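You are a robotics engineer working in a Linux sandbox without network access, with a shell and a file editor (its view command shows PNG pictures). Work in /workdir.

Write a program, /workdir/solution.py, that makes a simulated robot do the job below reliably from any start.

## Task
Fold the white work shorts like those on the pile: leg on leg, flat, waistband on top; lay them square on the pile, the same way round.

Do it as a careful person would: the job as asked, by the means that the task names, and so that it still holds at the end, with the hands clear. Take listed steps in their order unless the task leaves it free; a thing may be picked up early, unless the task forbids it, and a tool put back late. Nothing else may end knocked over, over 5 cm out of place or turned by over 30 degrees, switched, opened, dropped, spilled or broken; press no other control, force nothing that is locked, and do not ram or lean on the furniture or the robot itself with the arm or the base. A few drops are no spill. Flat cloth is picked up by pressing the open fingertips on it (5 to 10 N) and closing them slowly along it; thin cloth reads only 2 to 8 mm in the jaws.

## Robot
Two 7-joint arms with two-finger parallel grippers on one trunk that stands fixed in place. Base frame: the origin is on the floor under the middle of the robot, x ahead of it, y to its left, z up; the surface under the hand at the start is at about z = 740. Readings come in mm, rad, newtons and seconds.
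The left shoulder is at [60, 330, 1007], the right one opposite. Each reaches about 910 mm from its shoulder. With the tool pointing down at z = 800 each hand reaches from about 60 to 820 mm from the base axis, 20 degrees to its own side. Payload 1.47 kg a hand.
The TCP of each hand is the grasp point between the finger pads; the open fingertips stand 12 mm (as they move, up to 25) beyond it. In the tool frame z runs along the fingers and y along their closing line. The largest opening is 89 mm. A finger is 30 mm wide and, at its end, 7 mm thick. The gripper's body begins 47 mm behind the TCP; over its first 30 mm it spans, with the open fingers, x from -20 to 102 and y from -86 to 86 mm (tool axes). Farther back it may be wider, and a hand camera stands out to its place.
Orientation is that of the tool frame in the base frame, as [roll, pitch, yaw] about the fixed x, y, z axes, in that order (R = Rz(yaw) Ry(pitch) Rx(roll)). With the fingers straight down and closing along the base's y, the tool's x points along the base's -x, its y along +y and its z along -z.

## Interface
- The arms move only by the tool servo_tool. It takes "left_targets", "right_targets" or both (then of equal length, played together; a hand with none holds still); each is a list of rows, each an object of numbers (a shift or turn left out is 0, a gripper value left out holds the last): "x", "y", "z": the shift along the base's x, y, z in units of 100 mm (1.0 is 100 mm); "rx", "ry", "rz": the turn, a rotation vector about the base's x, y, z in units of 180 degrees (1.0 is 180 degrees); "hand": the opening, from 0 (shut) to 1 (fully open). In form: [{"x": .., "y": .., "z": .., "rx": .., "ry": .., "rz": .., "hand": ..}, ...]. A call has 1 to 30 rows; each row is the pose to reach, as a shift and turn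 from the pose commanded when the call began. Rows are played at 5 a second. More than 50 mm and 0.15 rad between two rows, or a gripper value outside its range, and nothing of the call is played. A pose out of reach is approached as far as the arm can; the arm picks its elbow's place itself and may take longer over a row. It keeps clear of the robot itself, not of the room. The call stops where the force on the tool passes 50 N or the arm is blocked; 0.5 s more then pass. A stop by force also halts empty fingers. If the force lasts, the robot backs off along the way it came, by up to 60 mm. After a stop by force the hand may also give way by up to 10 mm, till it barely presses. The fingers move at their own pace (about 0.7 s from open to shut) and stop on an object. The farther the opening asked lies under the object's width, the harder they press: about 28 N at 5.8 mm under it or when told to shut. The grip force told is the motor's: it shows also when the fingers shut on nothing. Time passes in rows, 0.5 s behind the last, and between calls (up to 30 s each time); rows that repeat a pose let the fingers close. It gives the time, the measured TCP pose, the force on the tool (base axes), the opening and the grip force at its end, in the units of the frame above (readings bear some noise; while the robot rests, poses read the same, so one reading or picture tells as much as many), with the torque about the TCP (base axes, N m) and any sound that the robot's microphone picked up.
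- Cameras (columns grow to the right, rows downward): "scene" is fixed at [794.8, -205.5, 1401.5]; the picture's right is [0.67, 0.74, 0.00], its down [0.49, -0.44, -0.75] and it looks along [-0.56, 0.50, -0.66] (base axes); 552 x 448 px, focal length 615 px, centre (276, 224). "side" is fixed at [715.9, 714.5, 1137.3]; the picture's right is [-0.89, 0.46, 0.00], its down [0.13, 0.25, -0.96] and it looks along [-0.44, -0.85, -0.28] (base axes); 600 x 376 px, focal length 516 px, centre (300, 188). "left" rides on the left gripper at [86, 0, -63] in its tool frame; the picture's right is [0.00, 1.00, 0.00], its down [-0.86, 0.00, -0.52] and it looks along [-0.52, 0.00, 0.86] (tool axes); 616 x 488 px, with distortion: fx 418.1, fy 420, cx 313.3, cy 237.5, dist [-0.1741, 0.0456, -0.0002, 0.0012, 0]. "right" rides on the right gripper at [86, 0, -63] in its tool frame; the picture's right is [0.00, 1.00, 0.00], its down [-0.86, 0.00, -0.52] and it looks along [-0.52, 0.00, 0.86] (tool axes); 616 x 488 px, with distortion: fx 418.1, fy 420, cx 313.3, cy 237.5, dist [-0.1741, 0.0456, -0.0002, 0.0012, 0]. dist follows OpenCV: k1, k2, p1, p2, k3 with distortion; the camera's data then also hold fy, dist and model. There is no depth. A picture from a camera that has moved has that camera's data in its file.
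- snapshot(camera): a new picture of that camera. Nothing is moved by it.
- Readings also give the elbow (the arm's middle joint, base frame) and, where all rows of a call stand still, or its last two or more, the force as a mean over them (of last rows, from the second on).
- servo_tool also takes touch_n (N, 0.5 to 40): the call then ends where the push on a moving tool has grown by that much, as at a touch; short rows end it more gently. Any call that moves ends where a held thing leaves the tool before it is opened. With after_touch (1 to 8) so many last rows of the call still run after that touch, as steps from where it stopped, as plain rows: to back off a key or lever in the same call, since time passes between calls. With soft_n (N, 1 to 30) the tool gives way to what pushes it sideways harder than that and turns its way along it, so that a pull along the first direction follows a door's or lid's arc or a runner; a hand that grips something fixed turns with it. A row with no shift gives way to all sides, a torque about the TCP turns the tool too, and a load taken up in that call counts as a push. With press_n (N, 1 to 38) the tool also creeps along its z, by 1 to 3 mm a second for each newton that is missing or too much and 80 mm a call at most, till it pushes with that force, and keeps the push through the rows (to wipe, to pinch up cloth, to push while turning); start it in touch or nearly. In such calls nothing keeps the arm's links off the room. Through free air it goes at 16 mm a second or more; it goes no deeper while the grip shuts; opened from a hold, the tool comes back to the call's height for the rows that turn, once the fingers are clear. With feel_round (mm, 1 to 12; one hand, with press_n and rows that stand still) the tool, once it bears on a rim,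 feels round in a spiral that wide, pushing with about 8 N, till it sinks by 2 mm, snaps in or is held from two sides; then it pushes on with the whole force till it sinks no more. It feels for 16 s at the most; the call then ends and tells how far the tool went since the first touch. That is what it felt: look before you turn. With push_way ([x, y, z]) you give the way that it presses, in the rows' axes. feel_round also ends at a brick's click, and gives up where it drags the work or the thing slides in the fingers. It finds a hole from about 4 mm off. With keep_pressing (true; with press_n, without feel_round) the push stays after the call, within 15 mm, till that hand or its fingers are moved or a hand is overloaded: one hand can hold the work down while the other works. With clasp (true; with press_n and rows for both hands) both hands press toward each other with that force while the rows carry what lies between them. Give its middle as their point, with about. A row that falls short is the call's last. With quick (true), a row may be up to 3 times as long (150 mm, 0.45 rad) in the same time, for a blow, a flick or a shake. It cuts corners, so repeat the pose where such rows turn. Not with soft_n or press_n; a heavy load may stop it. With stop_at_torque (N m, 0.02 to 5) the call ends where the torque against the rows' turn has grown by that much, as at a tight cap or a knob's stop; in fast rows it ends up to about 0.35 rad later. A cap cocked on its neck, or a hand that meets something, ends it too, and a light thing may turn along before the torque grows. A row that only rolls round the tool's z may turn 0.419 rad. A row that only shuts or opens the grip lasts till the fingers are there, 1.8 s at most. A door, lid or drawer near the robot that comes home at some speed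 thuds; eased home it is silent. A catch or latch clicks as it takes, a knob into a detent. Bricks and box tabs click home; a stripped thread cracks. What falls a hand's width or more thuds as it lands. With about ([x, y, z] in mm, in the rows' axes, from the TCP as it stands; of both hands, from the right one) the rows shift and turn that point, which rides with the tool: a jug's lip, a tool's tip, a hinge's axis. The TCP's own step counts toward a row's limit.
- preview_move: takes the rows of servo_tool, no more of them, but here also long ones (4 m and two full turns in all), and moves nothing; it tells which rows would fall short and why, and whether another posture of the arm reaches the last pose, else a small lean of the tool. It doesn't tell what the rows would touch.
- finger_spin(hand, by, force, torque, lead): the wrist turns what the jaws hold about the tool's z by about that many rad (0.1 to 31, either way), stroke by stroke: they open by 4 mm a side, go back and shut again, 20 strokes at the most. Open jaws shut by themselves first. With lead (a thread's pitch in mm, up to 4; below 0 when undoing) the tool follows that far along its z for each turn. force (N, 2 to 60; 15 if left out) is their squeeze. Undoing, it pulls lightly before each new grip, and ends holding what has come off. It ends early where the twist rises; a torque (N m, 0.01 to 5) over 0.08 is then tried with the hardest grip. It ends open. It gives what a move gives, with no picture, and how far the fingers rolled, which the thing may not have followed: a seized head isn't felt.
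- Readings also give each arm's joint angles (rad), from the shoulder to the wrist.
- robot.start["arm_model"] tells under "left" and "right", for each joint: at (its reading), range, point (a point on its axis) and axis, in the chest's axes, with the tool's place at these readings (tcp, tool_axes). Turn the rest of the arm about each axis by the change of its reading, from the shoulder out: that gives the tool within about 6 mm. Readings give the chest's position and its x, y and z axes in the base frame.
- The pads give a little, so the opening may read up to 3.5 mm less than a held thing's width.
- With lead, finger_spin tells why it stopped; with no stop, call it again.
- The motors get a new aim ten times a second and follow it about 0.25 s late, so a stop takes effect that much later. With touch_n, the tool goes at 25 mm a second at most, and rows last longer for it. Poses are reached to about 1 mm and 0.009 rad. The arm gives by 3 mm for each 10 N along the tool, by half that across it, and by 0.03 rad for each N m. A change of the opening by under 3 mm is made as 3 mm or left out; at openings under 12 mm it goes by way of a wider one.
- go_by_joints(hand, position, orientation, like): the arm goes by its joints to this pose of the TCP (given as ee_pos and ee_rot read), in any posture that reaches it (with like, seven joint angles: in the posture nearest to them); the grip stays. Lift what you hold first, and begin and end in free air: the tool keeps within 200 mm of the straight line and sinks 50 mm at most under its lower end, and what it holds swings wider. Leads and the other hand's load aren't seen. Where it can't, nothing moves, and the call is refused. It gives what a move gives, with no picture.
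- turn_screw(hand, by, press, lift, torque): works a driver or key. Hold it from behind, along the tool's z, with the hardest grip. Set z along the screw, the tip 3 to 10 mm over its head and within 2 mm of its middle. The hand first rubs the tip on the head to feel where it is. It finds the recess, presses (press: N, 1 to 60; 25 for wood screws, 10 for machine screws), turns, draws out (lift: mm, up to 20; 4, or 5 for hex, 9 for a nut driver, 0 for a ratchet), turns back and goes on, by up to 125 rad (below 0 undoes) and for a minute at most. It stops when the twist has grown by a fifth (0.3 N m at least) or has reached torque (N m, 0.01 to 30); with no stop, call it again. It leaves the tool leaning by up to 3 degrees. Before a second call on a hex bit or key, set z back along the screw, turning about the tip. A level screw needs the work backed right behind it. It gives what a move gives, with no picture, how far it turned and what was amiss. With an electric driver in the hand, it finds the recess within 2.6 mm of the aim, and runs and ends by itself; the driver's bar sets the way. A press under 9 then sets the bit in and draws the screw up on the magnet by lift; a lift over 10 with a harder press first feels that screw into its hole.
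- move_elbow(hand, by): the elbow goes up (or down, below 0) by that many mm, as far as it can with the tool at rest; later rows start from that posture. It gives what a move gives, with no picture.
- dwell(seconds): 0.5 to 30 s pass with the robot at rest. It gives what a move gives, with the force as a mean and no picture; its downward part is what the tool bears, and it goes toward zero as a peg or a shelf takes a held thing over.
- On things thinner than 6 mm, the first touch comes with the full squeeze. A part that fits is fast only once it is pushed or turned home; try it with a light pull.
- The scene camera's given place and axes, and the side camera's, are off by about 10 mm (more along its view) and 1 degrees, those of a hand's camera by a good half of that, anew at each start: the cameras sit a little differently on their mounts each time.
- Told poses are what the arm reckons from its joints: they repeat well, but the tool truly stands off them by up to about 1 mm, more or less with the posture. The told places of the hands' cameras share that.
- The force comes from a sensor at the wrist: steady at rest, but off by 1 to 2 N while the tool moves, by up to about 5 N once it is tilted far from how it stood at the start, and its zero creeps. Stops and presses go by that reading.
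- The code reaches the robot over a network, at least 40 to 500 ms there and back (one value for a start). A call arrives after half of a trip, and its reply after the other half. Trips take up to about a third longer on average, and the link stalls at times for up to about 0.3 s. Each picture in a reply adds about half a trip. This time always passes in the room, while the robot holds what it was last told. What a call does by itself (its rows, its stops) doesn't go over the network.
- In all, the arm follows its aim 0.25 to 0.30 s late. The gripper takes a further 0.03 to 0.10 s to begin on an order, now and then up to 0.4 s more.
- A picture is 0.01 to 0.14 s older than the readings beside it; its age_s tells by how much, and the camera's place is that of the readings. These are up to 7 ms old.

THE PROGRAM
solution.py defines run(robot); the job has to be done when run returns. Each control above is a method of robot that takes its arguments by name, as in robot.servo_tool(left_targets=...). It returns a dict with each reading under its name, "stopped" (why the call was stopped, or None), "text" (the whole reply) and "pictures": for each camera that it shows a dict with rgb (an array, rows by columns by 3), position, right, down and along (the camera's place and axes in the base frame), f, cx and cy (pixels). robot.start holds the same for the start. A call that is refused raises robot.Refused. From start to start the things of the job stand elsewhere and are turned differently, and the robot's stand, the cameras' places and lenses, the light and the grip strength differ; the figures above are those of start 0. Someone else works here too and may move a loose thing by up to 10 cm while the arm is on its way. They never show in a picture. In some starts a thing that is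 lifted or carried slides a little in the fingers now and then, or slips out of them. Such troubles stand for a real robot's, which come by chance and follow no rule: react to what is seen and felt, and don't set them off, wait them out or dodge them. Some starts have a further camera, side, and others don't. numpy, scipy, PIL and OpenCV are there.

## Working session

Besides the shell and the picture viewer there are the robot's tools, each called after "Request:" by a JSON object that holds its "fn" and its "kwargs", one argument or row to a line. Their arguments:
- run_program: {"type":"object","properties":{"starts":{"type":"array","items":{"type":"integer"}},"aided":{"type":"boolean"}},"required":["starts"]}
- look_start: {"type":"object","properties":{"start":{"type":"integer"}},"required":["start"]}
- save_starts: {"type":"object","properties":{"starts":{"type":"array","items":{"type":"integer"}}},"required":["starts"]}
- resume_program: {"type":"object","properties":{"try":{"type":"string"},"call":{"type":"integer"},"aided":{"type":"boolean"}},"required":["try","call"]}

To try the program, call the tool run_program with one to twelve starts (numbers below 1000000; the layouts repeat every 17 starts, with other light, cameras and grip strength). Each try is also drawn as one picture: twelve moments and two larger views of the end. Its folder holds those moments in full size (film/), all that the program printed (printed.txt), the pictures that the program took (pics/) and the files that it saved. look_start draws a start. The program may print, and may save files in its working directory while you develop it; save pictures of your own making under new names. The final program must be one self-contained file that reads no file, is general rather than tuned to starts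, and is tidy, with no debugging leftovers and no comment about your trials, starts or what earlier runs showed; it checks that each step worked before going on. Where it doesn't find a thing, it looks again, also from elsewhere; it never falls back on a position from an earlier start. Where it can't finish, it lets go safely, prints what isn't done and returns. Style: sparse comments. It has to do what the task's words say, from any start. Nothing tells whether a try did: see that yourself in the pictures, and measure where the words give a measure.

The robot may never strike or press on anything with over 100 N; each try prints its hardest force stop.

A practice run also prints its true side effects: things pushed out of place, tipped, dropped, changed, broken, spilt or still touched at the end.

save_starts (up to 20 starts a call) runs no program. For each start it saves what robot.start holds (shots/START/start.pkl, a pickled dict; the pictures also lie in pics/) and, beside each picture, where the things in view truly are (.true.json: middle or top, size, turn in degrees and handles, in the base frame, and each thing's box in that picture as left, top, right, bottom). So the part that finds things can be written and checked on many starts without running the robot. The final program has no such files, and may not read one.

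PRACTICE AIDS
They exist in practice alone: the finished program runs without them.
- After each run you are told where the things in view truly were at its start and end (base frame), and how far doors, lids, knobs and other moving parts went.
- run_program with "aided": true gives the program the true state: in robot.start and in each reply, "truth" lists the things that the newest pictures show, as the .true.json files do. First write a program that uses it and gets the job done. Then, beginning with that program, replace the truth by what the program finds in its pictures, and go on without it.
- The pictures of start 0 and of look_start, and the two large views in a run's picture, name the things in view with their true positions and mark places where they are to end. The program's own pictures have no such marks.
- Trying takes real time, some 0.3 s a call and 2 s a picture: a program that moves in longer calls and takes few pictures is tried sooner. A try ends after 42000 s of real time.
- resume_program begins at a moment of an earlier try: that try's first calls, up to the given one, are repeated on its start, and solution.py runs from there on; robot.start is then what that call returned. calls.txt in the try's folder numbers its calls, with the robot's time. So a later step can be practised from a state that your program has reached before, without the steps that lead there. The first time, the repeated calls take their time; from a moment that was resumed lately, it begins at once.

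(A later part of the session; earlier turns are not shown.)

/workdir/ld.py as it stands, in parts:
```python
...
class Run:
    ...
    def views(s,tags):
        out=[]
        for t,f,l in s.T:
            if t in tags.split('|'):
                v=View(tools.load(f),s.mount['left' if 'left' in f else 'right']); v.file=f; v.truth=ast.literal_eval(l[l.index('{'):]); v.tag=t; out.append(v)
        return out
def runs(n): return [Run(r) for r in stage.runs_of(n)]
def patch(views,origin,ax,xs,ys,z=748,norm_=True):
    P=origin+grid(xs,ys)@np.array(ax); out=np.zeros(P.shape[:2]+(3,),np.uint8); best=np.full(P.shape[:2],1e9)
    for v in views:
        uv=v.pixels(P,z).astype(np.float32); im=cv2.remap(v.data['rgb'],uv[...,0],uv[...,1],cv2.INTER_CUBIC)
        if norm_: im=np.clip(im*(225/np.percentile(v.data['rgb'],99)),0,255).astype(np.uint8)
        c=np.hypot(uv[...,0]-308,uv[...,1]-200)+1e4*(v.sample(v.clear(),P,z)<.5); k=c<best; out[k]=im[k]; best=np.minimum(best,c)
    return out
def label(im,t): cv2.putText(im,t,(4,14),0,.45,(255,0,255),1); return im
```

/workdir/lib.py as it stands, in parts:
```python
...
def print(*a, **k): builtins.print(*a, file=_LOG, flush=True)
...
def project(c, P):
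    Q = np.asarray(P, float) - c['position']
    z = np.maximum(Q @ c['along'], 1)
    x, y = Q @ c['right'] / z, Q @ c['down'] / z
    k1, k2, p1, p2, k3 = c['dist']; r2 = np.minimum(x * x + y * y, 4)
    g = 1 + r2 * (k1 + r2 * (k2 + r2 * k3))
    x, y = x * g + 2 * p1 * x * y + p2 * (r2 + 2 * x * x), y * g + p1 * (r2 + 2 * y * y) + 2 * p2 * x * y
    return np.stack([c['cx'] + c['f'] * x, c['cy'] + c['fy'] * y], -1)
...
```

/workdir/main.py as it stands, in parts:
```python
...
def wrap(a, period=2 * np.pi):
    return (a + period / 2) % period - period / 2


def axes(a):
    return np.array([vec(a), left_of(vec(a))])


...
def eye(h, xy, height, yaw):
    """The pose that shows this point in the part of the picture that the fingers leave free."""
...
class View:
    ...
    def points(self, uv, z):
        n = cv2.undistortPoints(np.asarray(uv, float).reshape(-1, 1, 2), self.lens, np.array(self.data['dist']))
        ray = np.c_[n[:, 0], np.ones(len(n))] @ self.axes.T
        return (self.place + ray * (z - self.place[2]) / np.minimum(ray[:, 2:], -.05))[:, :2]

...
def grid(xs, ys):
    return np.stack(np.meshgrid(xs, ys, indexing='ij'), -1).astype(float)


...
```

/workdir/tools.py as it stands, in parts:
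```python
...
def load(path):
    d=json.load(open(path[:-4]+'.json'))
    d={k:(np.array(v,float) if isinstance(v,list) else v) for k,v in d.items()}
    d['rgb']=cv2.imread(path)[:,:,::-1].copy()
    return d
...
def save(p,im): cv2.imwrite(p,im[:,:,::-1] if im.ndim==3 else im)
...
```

View /workdir/pics/s1.png

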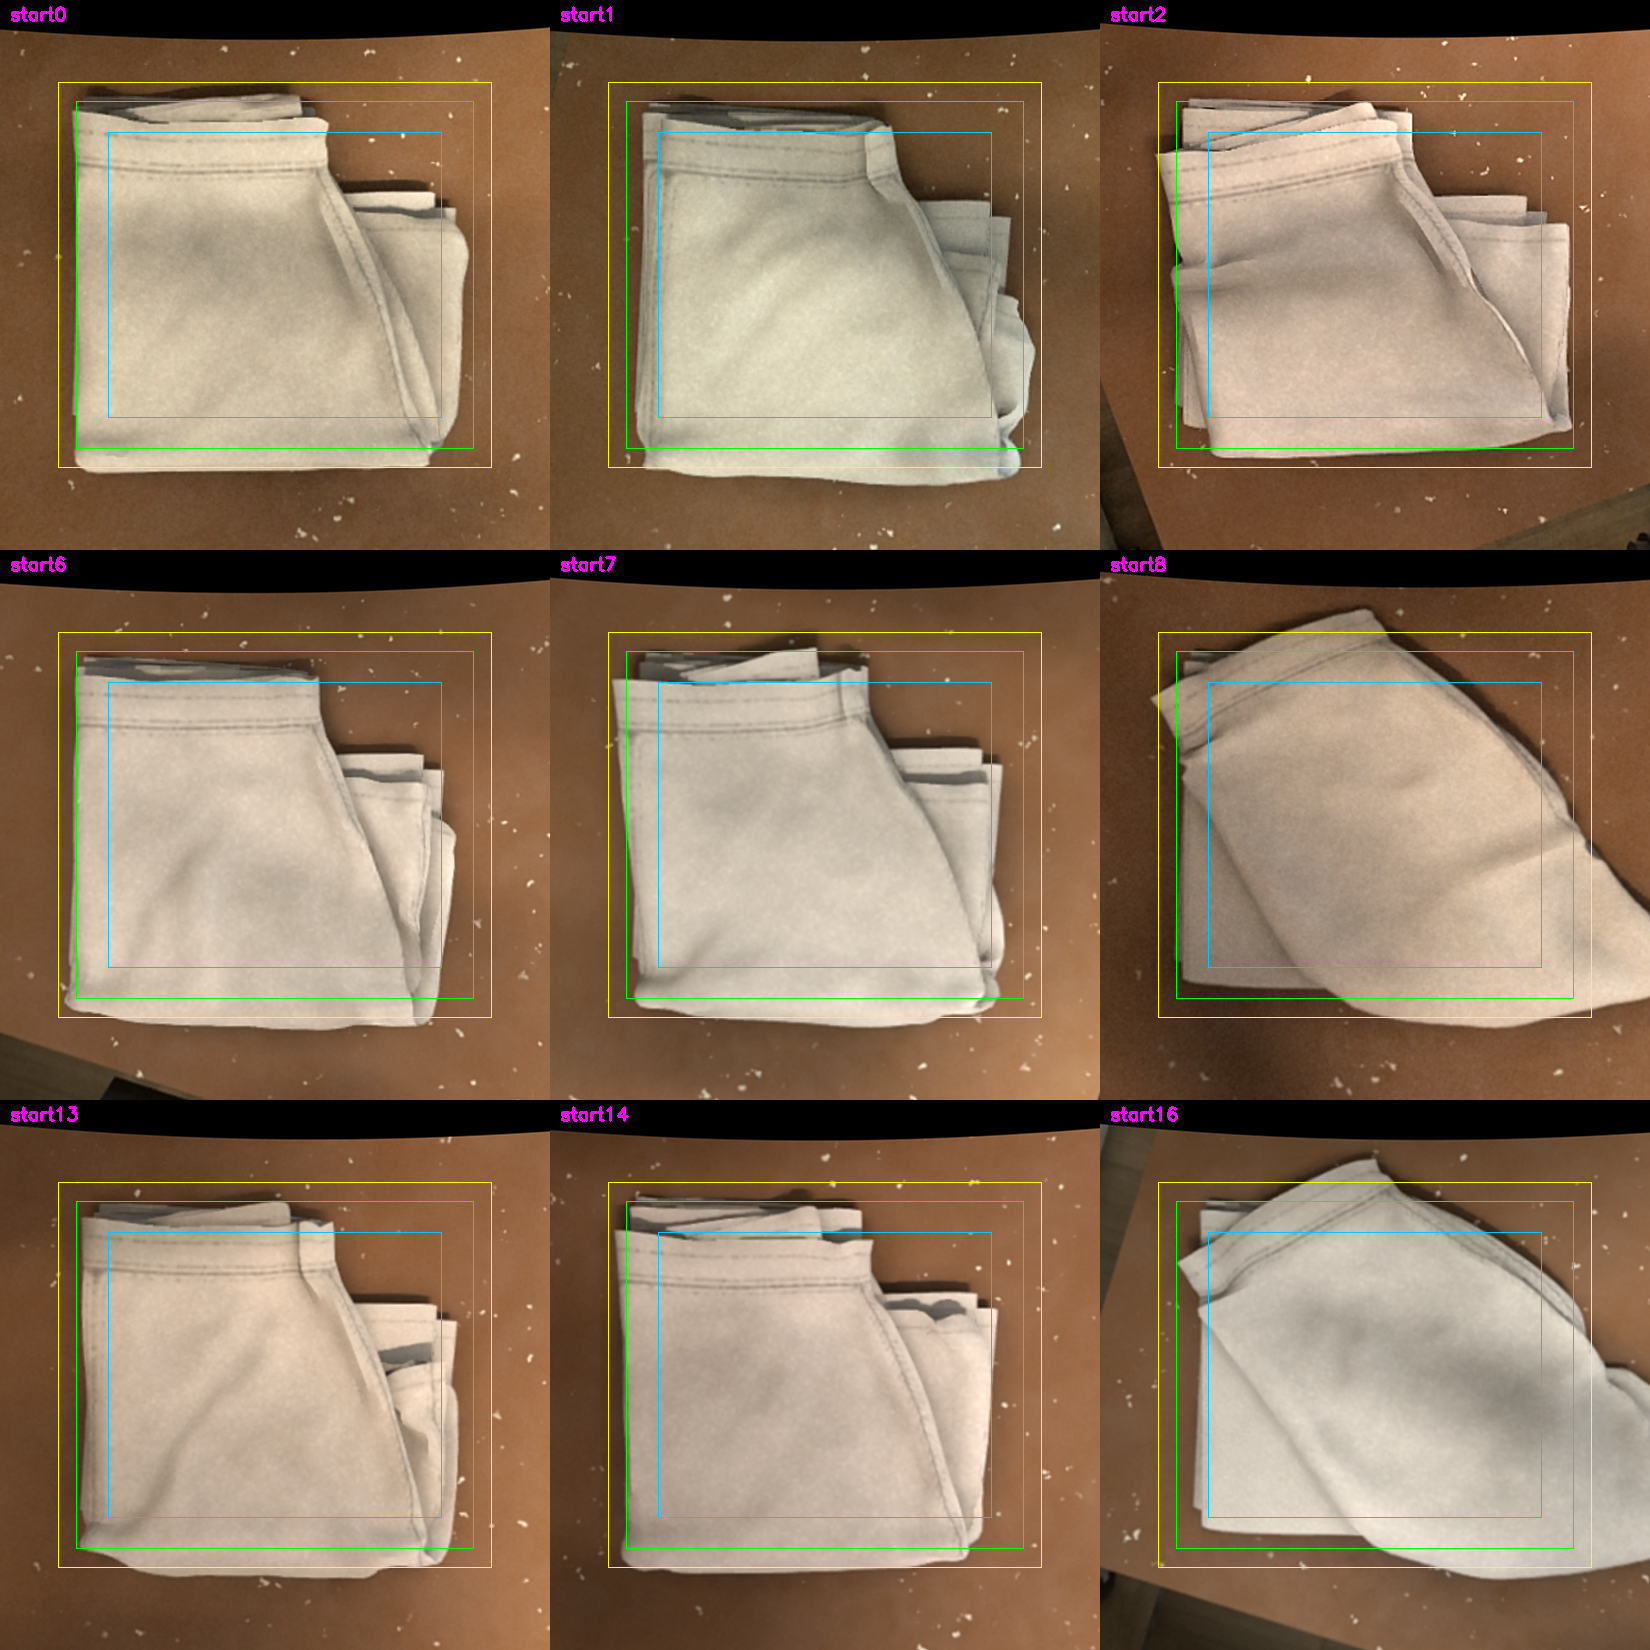

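```bash
cd /workdir && sed -n 440,475p main.py; cat > fl.py <<'E'
import sys
from ld import *
ims=[]
for R in runs(sys.argv[1]):
    vs=R.views(sys.argv[2])
    lacks=re.findall(r'= measure_flat .*lack: (.*?)\}',R.log)
    print(R.k,R.var,lacks)
    lim=int(sys.argv[3]) if len(sys.argv)>3 else 99
    for i in range(0,min(len(vs)-1,2*lim),2):
        c=R.job.edge; x=max(730,c+500)
        mid=(vs[i].points([[308,200]],740)[0]+vs[i+1].points([[308,200]],740)[0])/2
        im=patch(vs[i:i+2],mid,np.eye(2),np.arange(330,-330,-2.),np.arange(390,-390,-2.))
        ims.append(label(im,f'{R.k} {R.var[-24:]} #{i//2}'))
tools.save('pics/s1.png',tools.grid(ims,4 if len(ims)<17 else 5,390,330))
E
python fl.py 009 measure_flat 1
```

```text
            if fit > .5 and norm(place[:2] - spot[:2]) > 40:
                place, fit = find_pile(self.arms.look('left', place[:2], 520, place[2]), self.edge)
            if fit > .8:
                self.pile = place
                return
        raise Trouble('the pile was not found')

    def locate_shorts(self, views):
        def largest(views):
            seen = [(cv2.contourArea(o.astype(np.float32)), o.mean(0)) for o in self.outlines(views)]
            seen = [s for s in seen if s[1][1] < self.pile[1] + 100 and s[1][0] > self.edge]
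            return max(seen, key=lambda s: s[0], default=(0, None))

        area, self.shorts = largest(views)
        for h, y in (('left', 100), ('right', -250), ('left', 400)):
            if area < 25000:
                area, self.shorts = largest([self.arms.look(h, np.array([self.edge + 280, y]), 600, 0)])
        if area < 25000:
            raise Trouble('the shorts were not found')

    def pile_outline(self):
        return self.pile[:2] + FOLDED @ axes(self.pile[2])

    def outlines(self, views, least=3000, z=TABLE + 8, with_pile=False):
        """Outlines of white things, counter-clockwise, a point for each mm."""
        origin = np.array([self.edge - 50, -850])
        spots, seen = origin + grid(np.arange(TABLE_DEPTH + 50), np.arange(1850)), 0
        for view in views:
            mask = view.cloth(self.edge)
            if not with_pile:
                pile = view.pixels(resample(self.pile_outline(), 20), PILE_TOP - 8).astype(np.int32)
                mask &= 1 - cv2.dilate(cv2.fillPoly(np.zeros_like(mask), [pile], 1), disk(25))
            seen = np.maximum(seen, view.sample(mask, spots, z))
        contours = cv2.findContours((seen > .4).astype(np.uint8), cv2.RETR_EXTERNAL, cv2.CHAIN_APPROX_NONE)[0]
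        return [resample(origin + gaussian_filter1d(c[:, 0, ::-1] * 1., 1, axis=0, mode='wrap'), 1)
                for c in contours if cv2.contourArea(c) > least]
0 PEG True REVERSE True ['{left: -4.66, right: 11.71']
1 PEG False REVERSE True ['{left: -10.42, right: 175.57', '{left: 4.95, right: 82.17', '{left: -9.64, right: -13.38']
2 PEG True REVERSE True ['{left: -6.31, right: 5.22', '{left: -6.02, right: -8.97']
3 PEG False REVERSE False ['{left: -0.84, right: 57.28']
6 PEG False REVERSE False ['{left: -2.46, right: 33.93', '{left: -6.95, right: 33.29', '{left: -7.07, right: -0.24']
7 PEG True REVERSE False ['{left: -2.01, right: 10.42', '{left: -3.13, right: -10.93']
8 PEG True REVERSE False ['{left: 9.49, right: 13.19']
11 PEG False REVERSE False ['{left: 0.94, right: 86.73']
13 PEG False REVERSE True ['{left: -3.14, right: 4.08', '{left: -2.14, right: -5.69']
14 PEG True REVERSE True ['{left: 12.38, right: -4.35']
15 PEG False REVERSE True ['{left: 27.88, right: 18.76', '{left: 24.22, right: 20.78', '{left: 40.32, right: -12.15', '{left: 48.34, right: -3.59', '{left: 174.6, right: -15.27']
16 PEG True REVERSE False ['{left: -2.49, right: 0.61']
```

View /workdir/pics/s1.png

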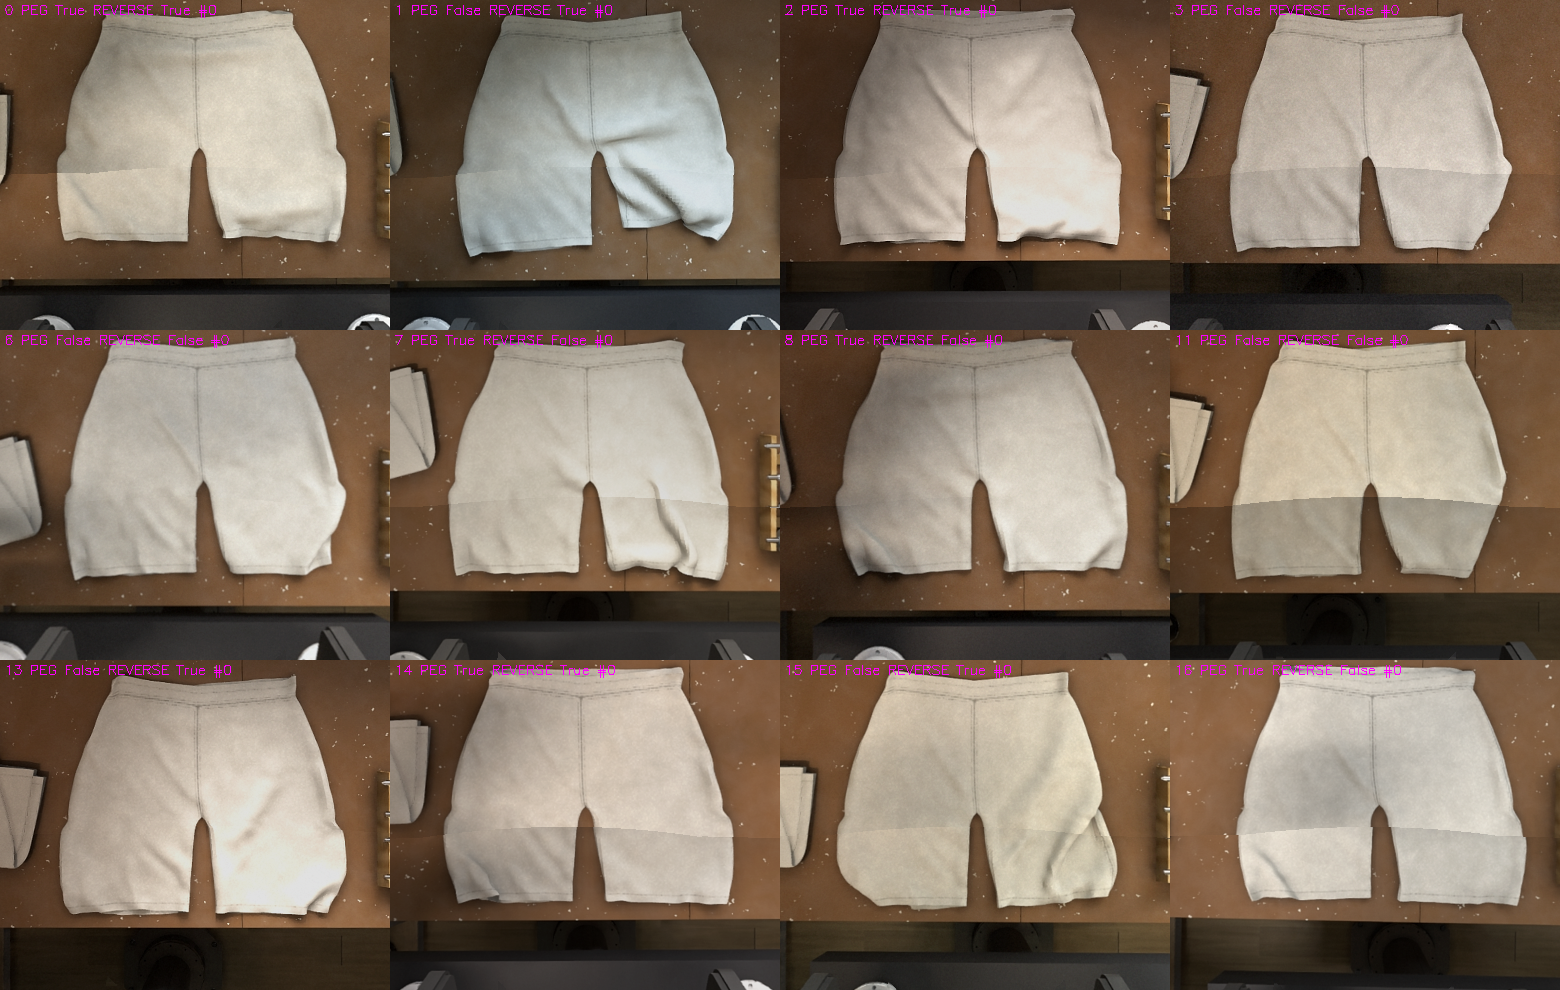

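```bash
cd /workdir && cat > hf.py <<'E'
import sys
from ld import *
ims=[]
for R in runs(sys.argv[1]):
    vs=R.views(sys.argv[2])
    for i in range(0,len(vs)-1,2):
        mid=(vs[i].points([[308,200]],740)[0]+vs[i+1].points([[308,200]],740)[0])/2
        im=patch(vs[i:i+2],mid,np.eye(2),np.arange(340,-300,-1.4),np.arange(260,-260,-1.4))
        ims.append(label(im,f'{R.k} {R.var[-24:]} #{i//2}'))
tools.save('pics/s1.png',tools.grid(ims,5 if len(ims)<11 else 6,ims[0].shape[1],ims[0].shape[0]))
E
python hf.py 009 measure_half; cat runs/009_start0/printed.txt | tail -5; grep -n "lay_on_pile" runs/009_start0/log.txt | cut -c1-330
```

```text
overhang [ 7.72048254  4.29645469 23.74795361  9.09564511]
109:69 attempt/lay_on_pile servo t 120.1 real 2447 | l [469, 12, 893] [1.56, 0.01, -0.0] F0.5 w66.5 q[0.4, 0.2, 0.3, 2.0, -0.1, 0.9, 2.3] | r [466, -230, 892] [1.56, -0.0, 0.01] F0.6 w66.9 q[0.7, -0.1, -0.5, 2.4, -0.0, 0.9, -1.3]
110:70 attempt/lay_on_pile servo t 121.3 real 2456 | l [468, 11, 786] [1.56, -0.0, 0.0] F0.4 w66.5 q[0.5, 0.4, 0.2, 2.0, -0.1, 0.7, 2.3] | r [466, -231, 786] [1.56, 0.0, -0.0] F0.4 w66.9 q[0.7, 0.2, -0.5, 2.4, 0.2, 0.5, -1.4]
111:71 attempt/lay_on_pile servo t 123.3 real 2509 | l [469, 11, 765] [1.56, -0.0, 0.0] F2.8 w66.5 q[0.5, 0.5, 0.2, 2.0, -0.2, 0.6, 2.3]
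112:snap spy_lay_on_pile ('side',) {'own_corners': [[274.0, -245.0, 765.0], [275.0, -268.0, 751.0], [741.0, -162.0, 741.0], [730.0, -162.0, 762.0]], 'neck': [738.0, 14.0, 757.0]}
113:72 attempt/lay_on_pile servo t 125.3 real 2584 | r [466, -230, 765] [1.56, 0.0, -0.0] F2.8 w66.9 q[0.7, 0.2, -0.4, 2.4, 0.2, 0.5, -1.5]
114:snap spy_lay_on_pile ('side',) {'own_corners': [[275.0, -246.0, 766.0], [276.0, -268.0, 752.0], [741.0, -162.0, 741.0], [730.0, -163.0, 762.0]], 'neck': [738.0, 14.0, 757.0]}
115:73 attempt/lay_on_pile servo t 128.3 real 2830 | l [470, 8, 771] [1.56, 0.0, -0.0] F8.5 w6.5 q[0.5, 0.5, 0.2, 2.0, -0.2, 0.6, 2.3] | r [467, -229, 770] [1.55, 0.01, 0.01] F8.0 w9.9 q[0.7, 0.2, -0.4, 2.4, 0.2, 0.5, -1.5]
116:74 attempt/lay_on_pile servo t 130.9 real 3006 | l [510, 10, 1101] [1.56, -0.01, 0.01] F3.3 w6.5 q[0.4, 0.3, 0.2, 1.3, -0.1, 1.6, 2.2] | r [505, -233, 1102] [1.55, -0.01, -0.01] F2.4 w9.9 q[0.7, -0.1, -0.4, 1.7, -0.0, 1.5, -1.3]
117:snap spy_lay_on_pile ('side',) {'own_corners': [[463.0, -254.0, 916.0], [485.0, -265.0, 909.0], [556.0, -154.0, 815.0], [571.0, -169.0, 845.0]], 'neck': [592.0, 5.0, 838.0]}
118:75 attempt/lay_on_pile servo t 134.6 real 3195 | l [636, 609, 1093] [1.65, 0.06, 0.02] F6.5 w6.5 q[-0.4, 0.7, -0.2, 0.7, 0.1, 1.7, 1.1] | r [641, 357, 1076] [1.65, 0.83, 0.98] F7.8 w8.4 q[0.9, 1.2, -0.2, 0.6, 0.4, 0.1, -1.0]
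119:snap spy_lay_on_pile ('side',) {'own_corners': [[639.0, 356.0, 903.0], [663.0, 342.0, 896.0], [662.0, 453.0, 801.0], [696.0, 431.0, 840.0]], 'neck': [673.0, 604.0, 819.0]}
120:76 attempt/lay_on_pile servo t 138.0 real 3303 | l [367, 675, 817] [1.65, 0.0, 0.01] F4.3 w6.5 q[-0.5, 0.2, -0.3, 2.3, 0.1, 0.7, 0.7] | r [384, 424, 816] [1.64, 0.2, 0.45] F4.5 w7.6 q[1.3, 1.2, -0.3, 0.8, 0.4, 0.7, -0.6]
121:snap spy_lay_on_pile ('side',) {'own_corners': [[518.0, 422.0, 774.0], [543.0, 406.0, 775.0], [647.0, 536.0, 775.0], [625.0, 526.0, 792.0]], 'neck': [617.0, 708.0, 798.0]}
122:77 attempt/lay_on_pile servo t 139.9 real 3362 | l [367, 675, 817] [1.65, 0.0, 0.01] F0.6 w35.3 q[-0.5, 0.2, -0.3, 2.3, 0.1, 0.7, 0.7] | r [385, 422, 815] [1.64, 0.19, 0.45] F1.3 w35.7 q[1.3, 1.2, -0.3, 0.8, 0.4, 0.7, -0.6]
123:78 attempt/lay_on_pile servo t 141.9 real 3390 | l [353, 673, 925] [1.65, 0.0, 0.01] F0.5 w35.3 q[-0.5, -0.0, -0.4, 2.2, -0.0, 1.0, 0.8] | r [371, 421, 924] [1.64, 0.19, 0.45] F1.2 w35.7 q[1.3, 1.1, -0.3, 0.8, 0.4, 0.9, -0.6]
124:79 attempt/lay_on_pile servo t 143.7 real 3395 | r [420, 50, 1022] [0.8, 0.0, -0.0] F0.5 w88.9 q[1.5, 0.2, -0.7, 1.7, 0.1, 1.3, -0.1]
125:= lay_on_pile [0.0, 0.0]
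```

View /workdir/pics/s1.png

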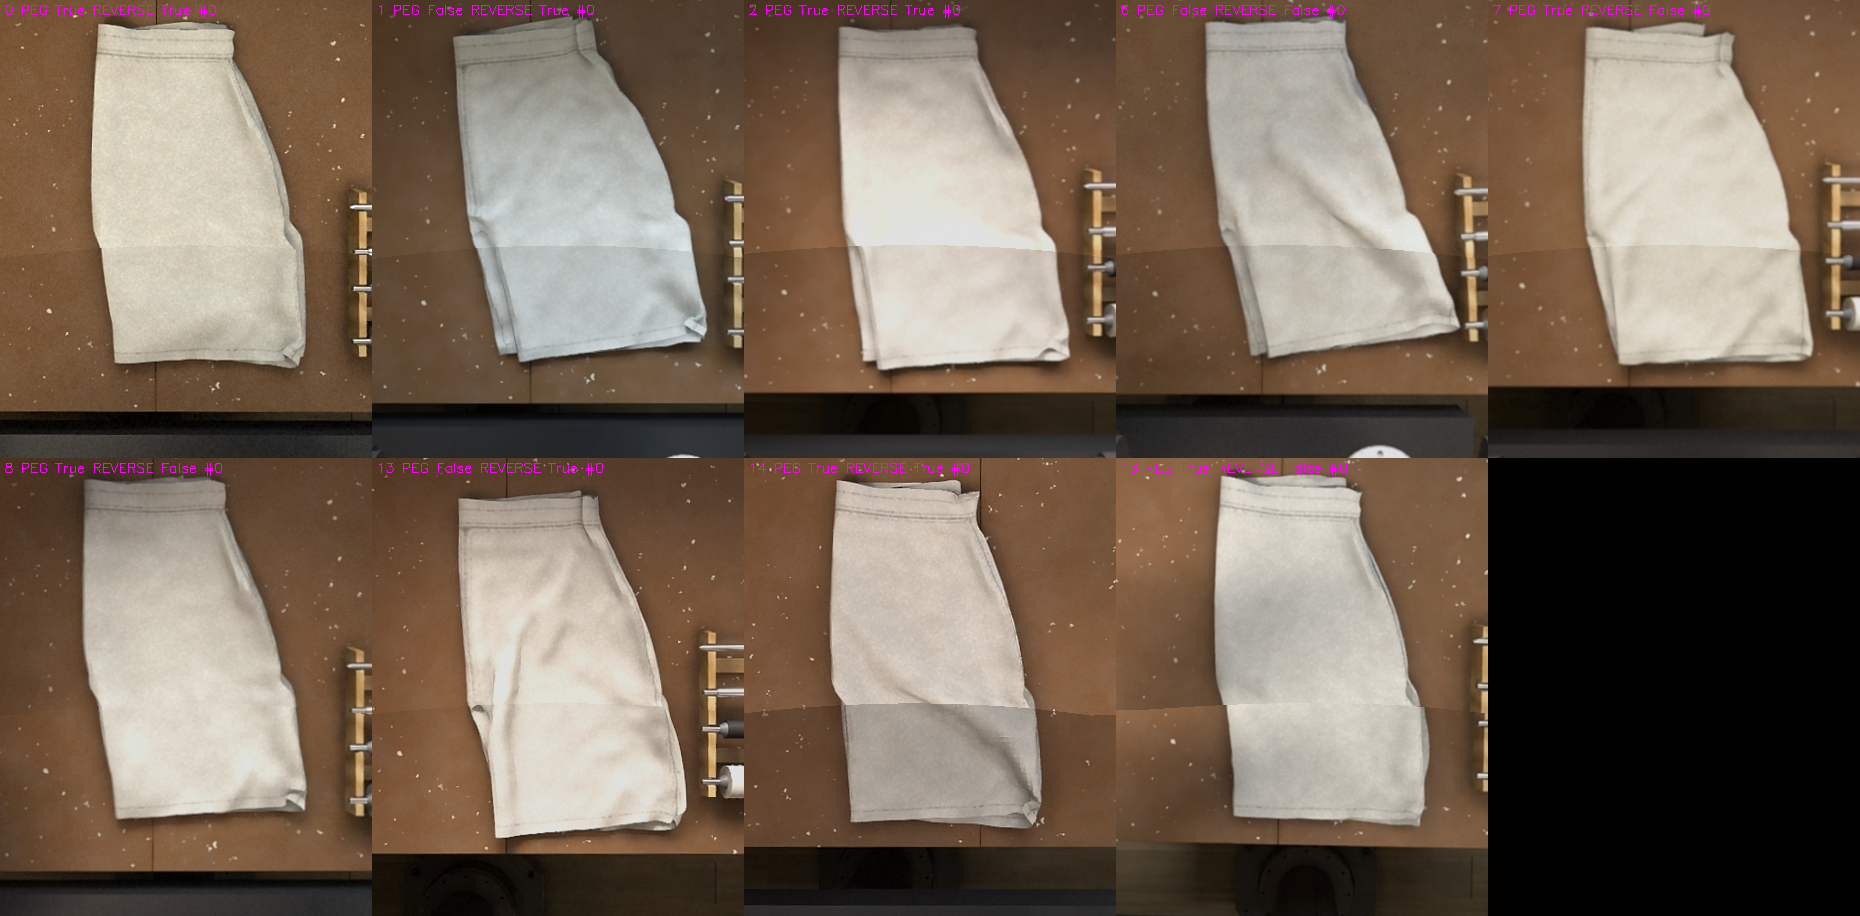

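```bash
cd /workdir && cat > fin.py <<'E'
import sys
from ld import *
for R in runs(sys.argv[1]):
    vs=R.views(sys.argv[2])
    if not vs: continue
    t=vs[-1].truth
    if 'corners' not in t: continue
    c,a=max(t['pile'],key=lambda p:p[0][2]); A=axes(np.radians(wrap(a,90)))
    f=lambda p:np.round(np.r_[(np.array(p[:2])-c[:2])@A.T,p[2:]]).astype(int).tolist()
    print(R.k,'pile',t['pile'],'top',t['top_z'],'open',t['lies_open'],'\n   box',[f(p)[:2] for p in t['corners']],'own',[f(p) for p in t['own_corners']],'neck',f(t['neck']))
E
python fin.py 009 overhang; python - <<'E'
import json,glob
f=sorted(glob.glob('/workdir/shots/16/*scene*.true.json')+glob.glob('/workdir/shots/16/pics/*scene*.true.json'))
print(f); print(open(f[0]).read()[:2500])
E
```

```text
['/workdir/shots/16/pics/000_scene.true.json']
{"time_s": 0.0, "things": [{"name": "white work shorts", "centre": [616.0, 178.0, 773.0], "corners": [[486.0, 180.0, 743.0], [586.0, 46.0, 748.0], [720.0, 90.0, 750.0], [683.0, 290.0, 742.0]], "top_z": 860.0, "own_corners": [[572.0, 200.0, 741.0], [548.0, 85.0, 741.0], [651.0, 44.0, 745.0], [712.0, 182.0, 743.0]], "lies_open": 0.19, "neck": [617.0, 99.0, 741.0], "box": [13, 322, 204, 448]}, {"name": "folded white work shorts", "centre": [535.0, 704.0, 764.0], "size": [317.0, 278.0, 16.0], "yaw": -73.0, "tilt": 0, "foot_top_z": [756.0, 772.0]}, {"name": "folded white work shorts", "centre": [525.0, 712.0, 748.0], "size": [317.0, 278.0, 16.0], "yaw": -75.0, "tilt": 0, "foot_top_z": [737.0, 758.0]}, {"name": "ribbed paste roller", "centre": [400.0, -320.0, 772.0], "size": [182.0, 44.0, 44.0], "yaw": -90.0, "tilt": 0, "foot_top_z": [750.0, 794.0], "box": [21, 152, 78, 194]}, {"name": "press roller", "centre": [470.0, -320.0, 772.0], "size": [182.0, 24.0, 24.0], "yaw": -90.0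, "tilt": 0, "foot_top_z": [760.0, 784.0], "box": [0, 172, 44, 212]}, {"name": "guide rod", "centre": [530.0, -320.0, 772.0], "size": [178.0, 14.0, 14.0], "yaw": -90.0, "tilt": 0, "foot_top_z": [765.0, 779.0], "box": [0, 212, 13, 227]}]}Traceback (most recent call last):
  File "/workdir/fin.py", line 8, in <module>
    c,a=max(t['pile'],key=lambda p:p[0][2]); A=axes(np.radians(wrap(a,90)))
        ~~~^^^^^^^^^^^^^^^^^^^^^^^^^^^^^^^^
ValueError: max() iterable argument is empty
```

```bash
cd /workdir && cat > fin.py <<'E'
import sys
from ld import *
for R in runs(sys.argv[1]):
    vs=R.views(sys.argv[2])
    if not vs: continue
    t=vs[-1].truth
    if 'corners' not in t: continue
    P=[v.truth['pile'] for v in R.views('locate_pile|overhang|'+sys.argv[2]) if v.truth.get('pile')][-1]
    c,a=max(P,key=lambda p:p[0][2]); A=axes(np.radians(a+90))
    f=lambda p:np.round(np.r_[(np.array(p[:2])-c[:2])@A.T,p[2:]]).astype(int).tolist()
    print(R.k,'pile',[(f(p[0]),p[1]-a) for p in P],'est',f(R.job.pile[:2]),round(np.degrees(R.job.pile[2])-a-90,1),'top',t['top_z'],'open',t['lies_open'],'\n   box',[f(p)[:2] for p in t['corners']],'own',[f(p) for p in t['own_corners']],'neck',f(t['neck']))
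E
python fin.py 009 overhang; python - <<'E'
import json,glob,numpy as np
for k in range(17):
    for f in glob.glob(f'/workdir/shots/{k}/pics/000_*.true.json'):
        T=json.load(open(f))['things']; P=sorted([t for t in T if t['name'].startswith('folded')],key=lambda t:-t['centre'][2]); S=[t for t in T if t['name']=='white work shorts']
        if len(P)==2 and S:
            a=np.radians(P[0]['yaw']+90); d=np.subtract(P[1]['centre'],P[0]['centre'])[:2]
            print(k,'lower off',np.round([d@[np.cos(a),np.sin(a)],d@[-np.sin(a),np.cos(a)]]),P[1]['yaw']-P[0]['yaw'],'heap',S[0]['centre'][:2],'w3',S[0]['own_corners'][2][:2],'w4',S[0]['own_corners'][3][:2]); break
E
```

```text
0 pile [([0, 0, 764], 0.0), ([-7, 0, 748], -2.0)] est [-3, -2] 0.0 top 814.0 open 0.32 
   box [[-148, 144], [-139, -136], [38, -142], [125, 151]] own [[3, -129, 774], [27, -146, 775], [140, -24, 775], [118, -32, 790]] neck [123, 150, 797]
1 pile [([0, 0, 764], 0.0), ([-6, 10, 748], -3.0)] est [-4, 0] 0.0 top 823.0 open 0.32 
   box [[-149, 148], [-151, -145], [122, -47], [124, 134]] own [[-48, -144, 773], [13, -134, 780], [122, -33, 775], [118, -39, 798]] neck [122, 127, 797]
2 pile [([0, 0, 764], 0.0), ([0, 15, 748], -3.0)] est [-3, -1] -0.6 top 823.0 open 0.31 
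   box [[-128, -169], [35, -164], [94, 168], [-145, 125]] own [[-12, -150, 784], [35, -164, 783], [135, 1, 788], [121, -10, 790]] neck [94, 168, 788]
6 pile [([0, 0, 764], 0.0), ([-8, 12, 748], -2.0)] est [-2, -2] 0.3 top 811.0 open 0.31 
   box [[-133, 155], [-150, -132], [124, -43], [121, 150]] own [[-1, -142, 775], [36, -132, 785], [123, -30, 776], [120, -29, 792]] neck [121, 150, 788]
7 pile [([0, 0, 764], 0.0), ([-6, 9, 748], -2.0)] est [-3, 0] -0.1 top 815.0 open 0.32 
   box [[-140, 145], [-139, -137], [126, -32], [114, 170]] own [[-34, -122, 777], [30, -138, 779], [144, 7, 779], [124, -20, 792]] neck [112, 155, 803]
8 pile [([0, 0, 764], 0.0), ([-8, 14, 748], -3.0)] est [-4, -2] 0.1 top 802.0 open 0.38 
   box [[-166, -98], [-121, -275], [183, 4], [106, 176]] own [[-133, -268, 752], [-95, -270, 741], [175, 21, 741], [181, 13, 758]] neck [102, 176, 787]
13 pile [([0, 0, 764], 0.0), ([-8, 5, 748], -3.0)] est [-3, 1] -0.7 top 814.0 open 0.32 
   box [[-143, -136], [127, -45], [127, 158], [-133, 151]] own [[4, -123, 782], [12, -120, 799], [142, -9, 772], [119, -34, 789]] neck [124, 144, 798]
14 pile [([0, 0, 764], 0.0)] est [-3, 0] 0.3 top 808.0 open 0.31 
   box [[-150, 154], [-141, -132], [36, -127], [112, 161]] own [[13, -116, 775], [36, -127, 777], [130, 7, 785], [102, -29, 794]] neck [111, 159, 794]
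16 pile [([0, 0, 764], 0.0), ([-7, 11, 748], -2.0)] est [-2, 0] -1.0 top 798.0 open 0.4 
   box [[-175, -97], [-101, -320], [180, 10], [92, 170]] own [[-125, -297, 760], [-107, -319, 754], [171, 17, 744], [176, 24, 769]] neck [92, 170, 778]
0 lower off [-7.  0.] -2.0 heap [481.0, 145.0] w3 [511.0, 9.0] w4 [578.0, 145.0]
2 lower off [-0. 15.] -3.0 heap [531.0, 196.0] w3 [617.0, 87.0] w4 [618.0, 238.0]
4 lower off [-6. 10.] -2.0 heap [495.0, 57.0] w3 [568.0, -62.0] w4 [587.0, 88.0]
5 lower off [-8.  1.] -2.0 heap [510.0, 4.0] w3 [559.0, -126.0] w4 [606.0, 17.0]
6 lower off [-8. 12.] -2.0 heap [424.0, 67.0] w3 [487.0, -57.0] w4 [518.0, 91.0]
7 lower off [-6.  9.] -2.0 heap [511.0, 100.0] w3 [528.0, -38.0] w4 [607.0, 91.0]
8 lower off [-8. 14.] -3.0 heap [477.0, 183.0] w3 [490.0, 44.0] w4 [573.0, 171.0]
10 lower off [ 0. 16.] -3.0 heap [539.0, 162.0] w3 [650.0, 79.0] w4 [612.0, 225.0]
12 lower off [-8. -1.] -3.0 heap [488.0, 178.0] w3 [532.0, 47.0] w4 [585.0, 188.0]
13 lower off [-8.  5.] -3.0 heap [589.0, -6.0] w3 [672.0, -117.0] w4 [677.0, 34.0]
15 lower off [-9. -1.] -3.0 heap [540.0, 254.0] w3 [648.0, 166.0] w4 [616.0, 314.0]
16 lower off [-7. 11.] -2.0 heap [616.0, 178.0] w3 [651.0, 44.0] w4 [712.0, 182.0]
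```

```bash
cd /workdir && ls runs/009_start0/film runs/009_start0/pics | tr '\n' ' '; python - <<'E'
import cv2,glob,numpy as np,tools,stage,json
ims=[]
for k in (0,14,7,2):
    r=f'runs/009_start{k}'
    fs=sorted(glob.glob(r+'/film/*'))
    print(fs[-3:],cv2.imread(fs[-1]).shape)
E
```

```text
runs/009_start0/film: 00_0s.png 01_12s.png 02_25s.png 03_40s.png 04_57s.png 05_71s.png 06_81s.png 07_94s.png 08_107s.png 09_121s.png 10_138s.png 11_147s.png  runs/009_start0/pics: 000_left.json 000_left.png 000_right.json 000_right.png 000_scene.json 000_scene.png 000_side.json 000_side.png 005_left.json 005_left.png 006_right.json 006_right.png 008_left.json 008_left.png 009_right.json 009_right.png 012_left.json 012_left.png 013_right.json 013_right.png 015_left.json 015_left.png 018_left.json 018_left.png 020_left.json 020_left.png 022_left.json 022_left.png 025_left.json 025_left.png 036_right.json 036_right.png 044_side.json 044_side.png 046_side.json 046_side.png 049_side.json 049_side.png 051_side.json 051_side.png 056_left.json 056_left.png 059_left.json 059_left.png 071_left.json 071_left.png 073_left.json 073_left.png 084_right.json 084_right.png 087_right.json 087_right.png 089_left.json 089_left.png 094_side.json 094_side.png 096_side.json 096_side.png 100_side.json 100_side.png 102_side.json 102_side.png 105_side.json 105_side.png 111_left.json 111_left.png ['runs/009_start0/film/09_121s.png', 'runs/009_start0/film/10_138s.png', 'runs/009_start0/film/11_147s.png'] (400, 640, 3)
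['runs/009_start14/film/09_131s.png', 'runs/009_start14/film/10_157s.png', 'runs/009_start14/film/11_166s.png'] (400, 640, 3)
['runs/009_start7/film/09_148s.png', 'runs/009_start7/film/10_176s.png', 'runs/009_start7/film/11_191s.png'] (400, 640, 3)
['runs/009_start2/film/09_146s.png', 'runs/009_start2/film/10_166s.png', 'runs/009_start2/film/11_182s.png'] (400, 640, 3)
```

View /workdir/runs/009_start0/film.png

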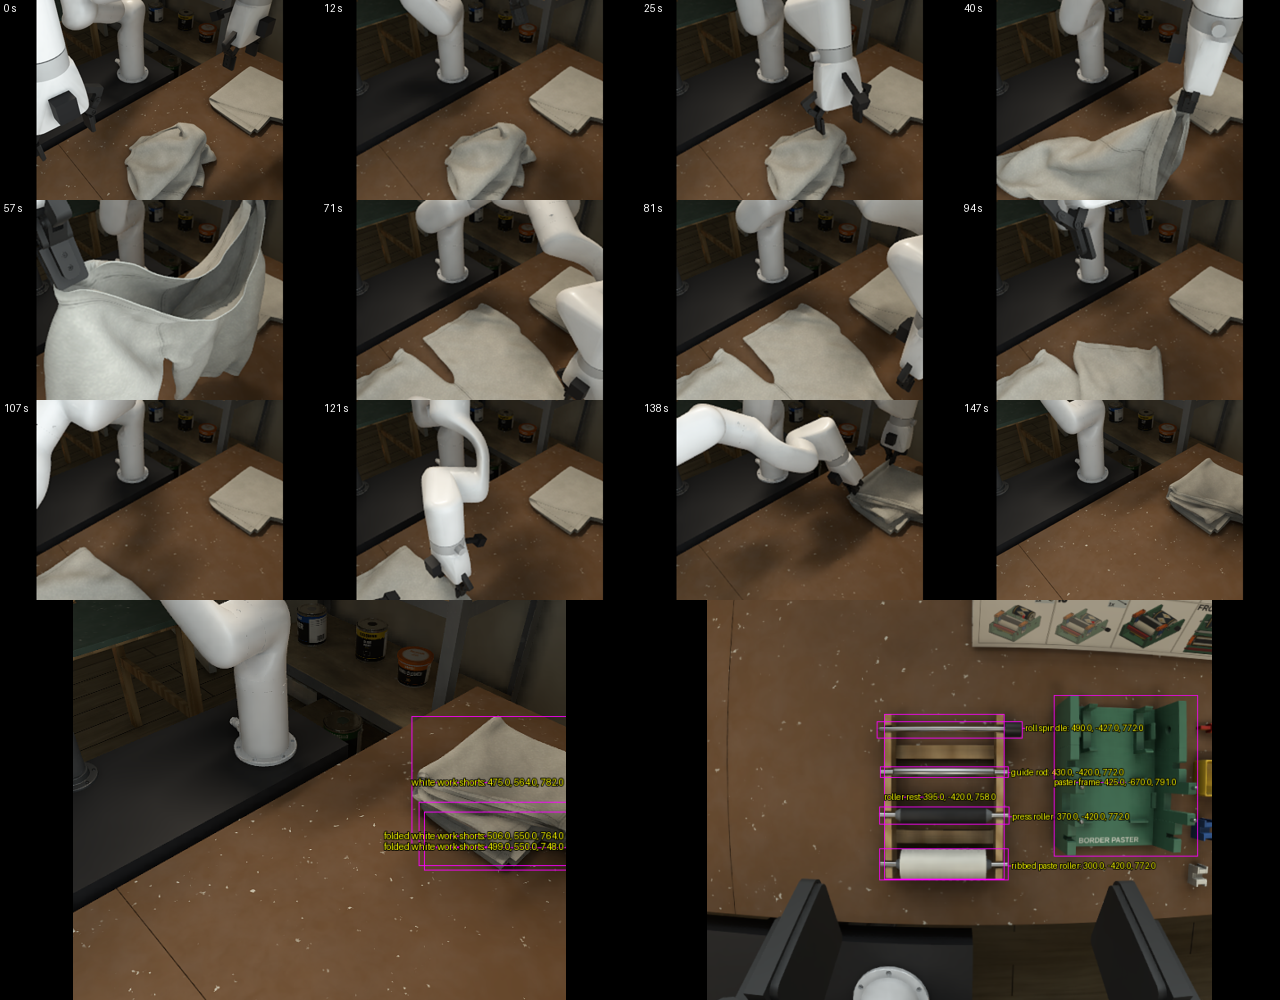

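```bash
cd /workdir && python - <<'E'
import cv2,glob,numpy as np,tools
from ld import *
ims=[]
for R in runs('009'):
    if R.k not in (0,14,7,6,13,2): continue
    f=sorted(glob.glob(R.r+'/film/*'))[-1]; im=cv2.imread(f)[...,::-1]
    c=tools.load(R.r+'/pics/000_scene.png'); uv=tools.project(c,np.r_[R.job.pile[:2],780]); print(R.k,uv,im.shape,c['rgb'].shape)
    s=400/448; u=int(uv[0]*s+(640-552*s)/2); v=int(uv[1]*s)
    im=cv2.copyMakeBorder(np.ascontiguousarray(im),200,200,200,200,cv2.BORDER_CONSTANT)[v+200-90:v+200+90,u+200-130:u+200+110]
    ims.append(label(cv2.resize(np.clip(im*1.4,0,255).astype(np.uint8),None,fx=2.4,fy=2.4,interpolation=cv2.INTER_CUBIC),str(R.k)))
tools.save('pics/s1.png',tools.grid(ims,3,576,432))
E
```

```text
0 [513.23232556 220.20272937] (400, 640, 3) (448, 552, 3)
2 [694.55296242 356.00137   ] (400, 640, 3) (448, 552, 3)
6 [516.97718757 252.46325695] (400, 640, 3) (448, 552, 3)
7 [572.35626254 370.41579525] (400, 640, 3) (448, 552, 3)
13 [339.04539798 675.11029085] (400, 640, 3) (448, 552, 3)
14 [566.04926514 231.58107003] (400, 640, 3) (448, 552, 3)
```

View /workdir/pics/s1.png

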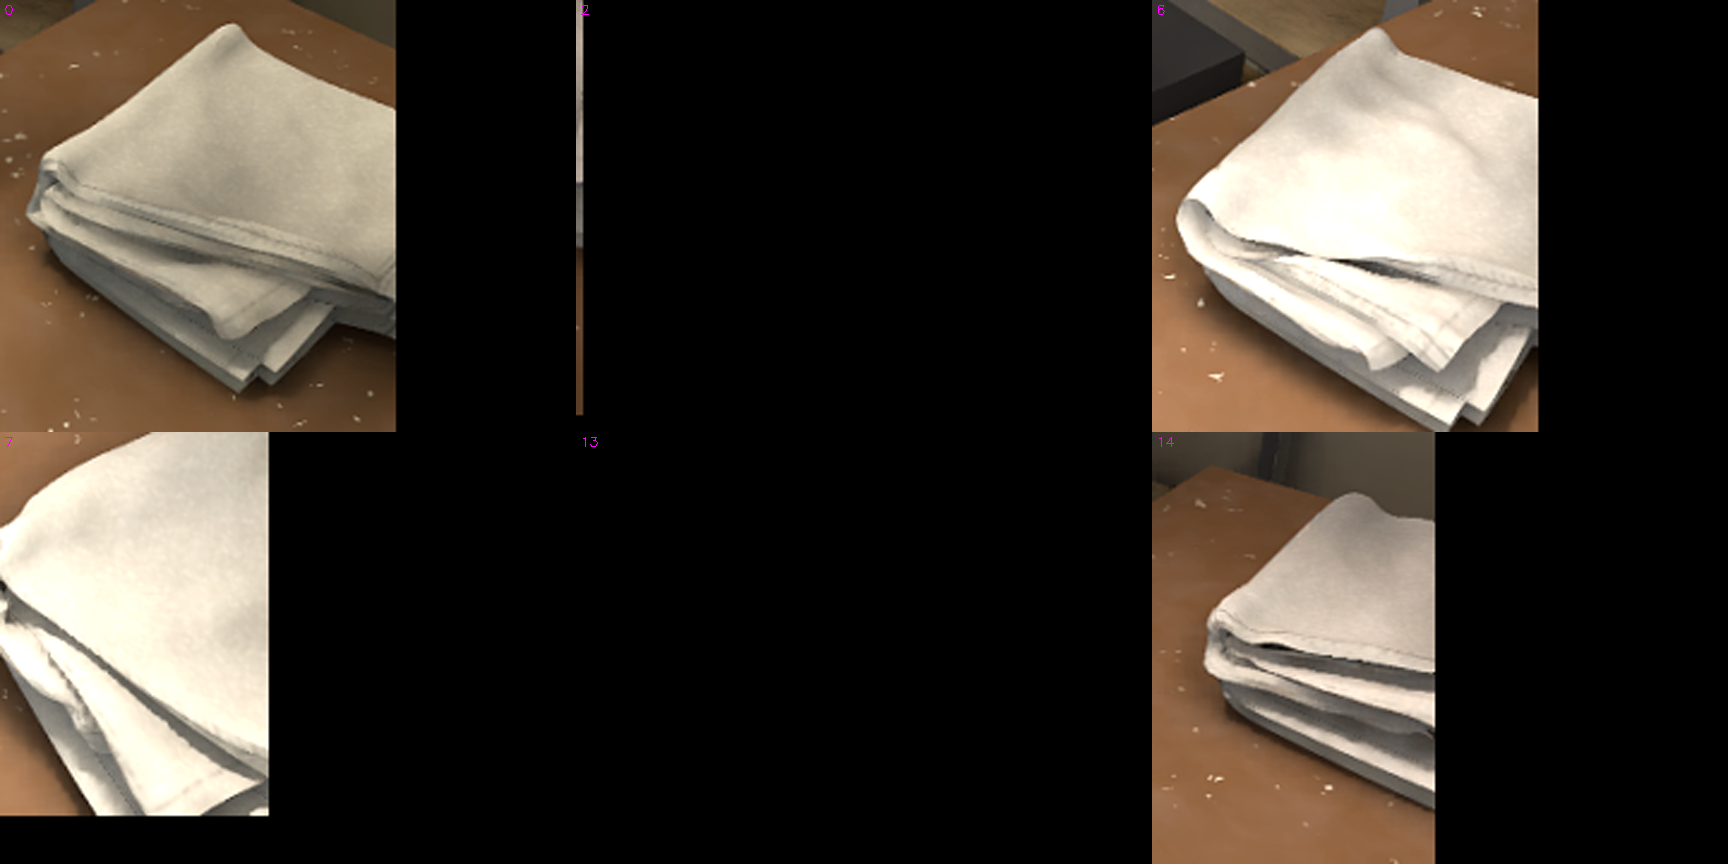

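```bash
cd /workdir && grep -h "^   !" runs/009_*/log.txt | sed 's/[-0-9.]\+/N/g' | sort | uniq -c | sort -rn | head -12 | cut -c1-220; python - <<'E'
import sys
from ld import *
ims=[]
for R in runs('009'):
    if R.k not in (1,3,11,15,6): continue
    vs=R.views('measure_flat')
    for i in range(2,len(vs)-1,2):
        mid=(vs[i].points([[308,200]],740)[0]+vs[i+1].points([[308,200]],740)[0])/2
        im=patch(vs[i:i+2],mid,np.eye(2),np.arange(360,-300,-2.),np.arange(390,-390,-2.))
        ims.append(label(im,f'{R.k} #{i//2}'))
tools.save('pics/s1.png',tools.grid(ims,4,390,330))
E
```

```text
(no output)
```

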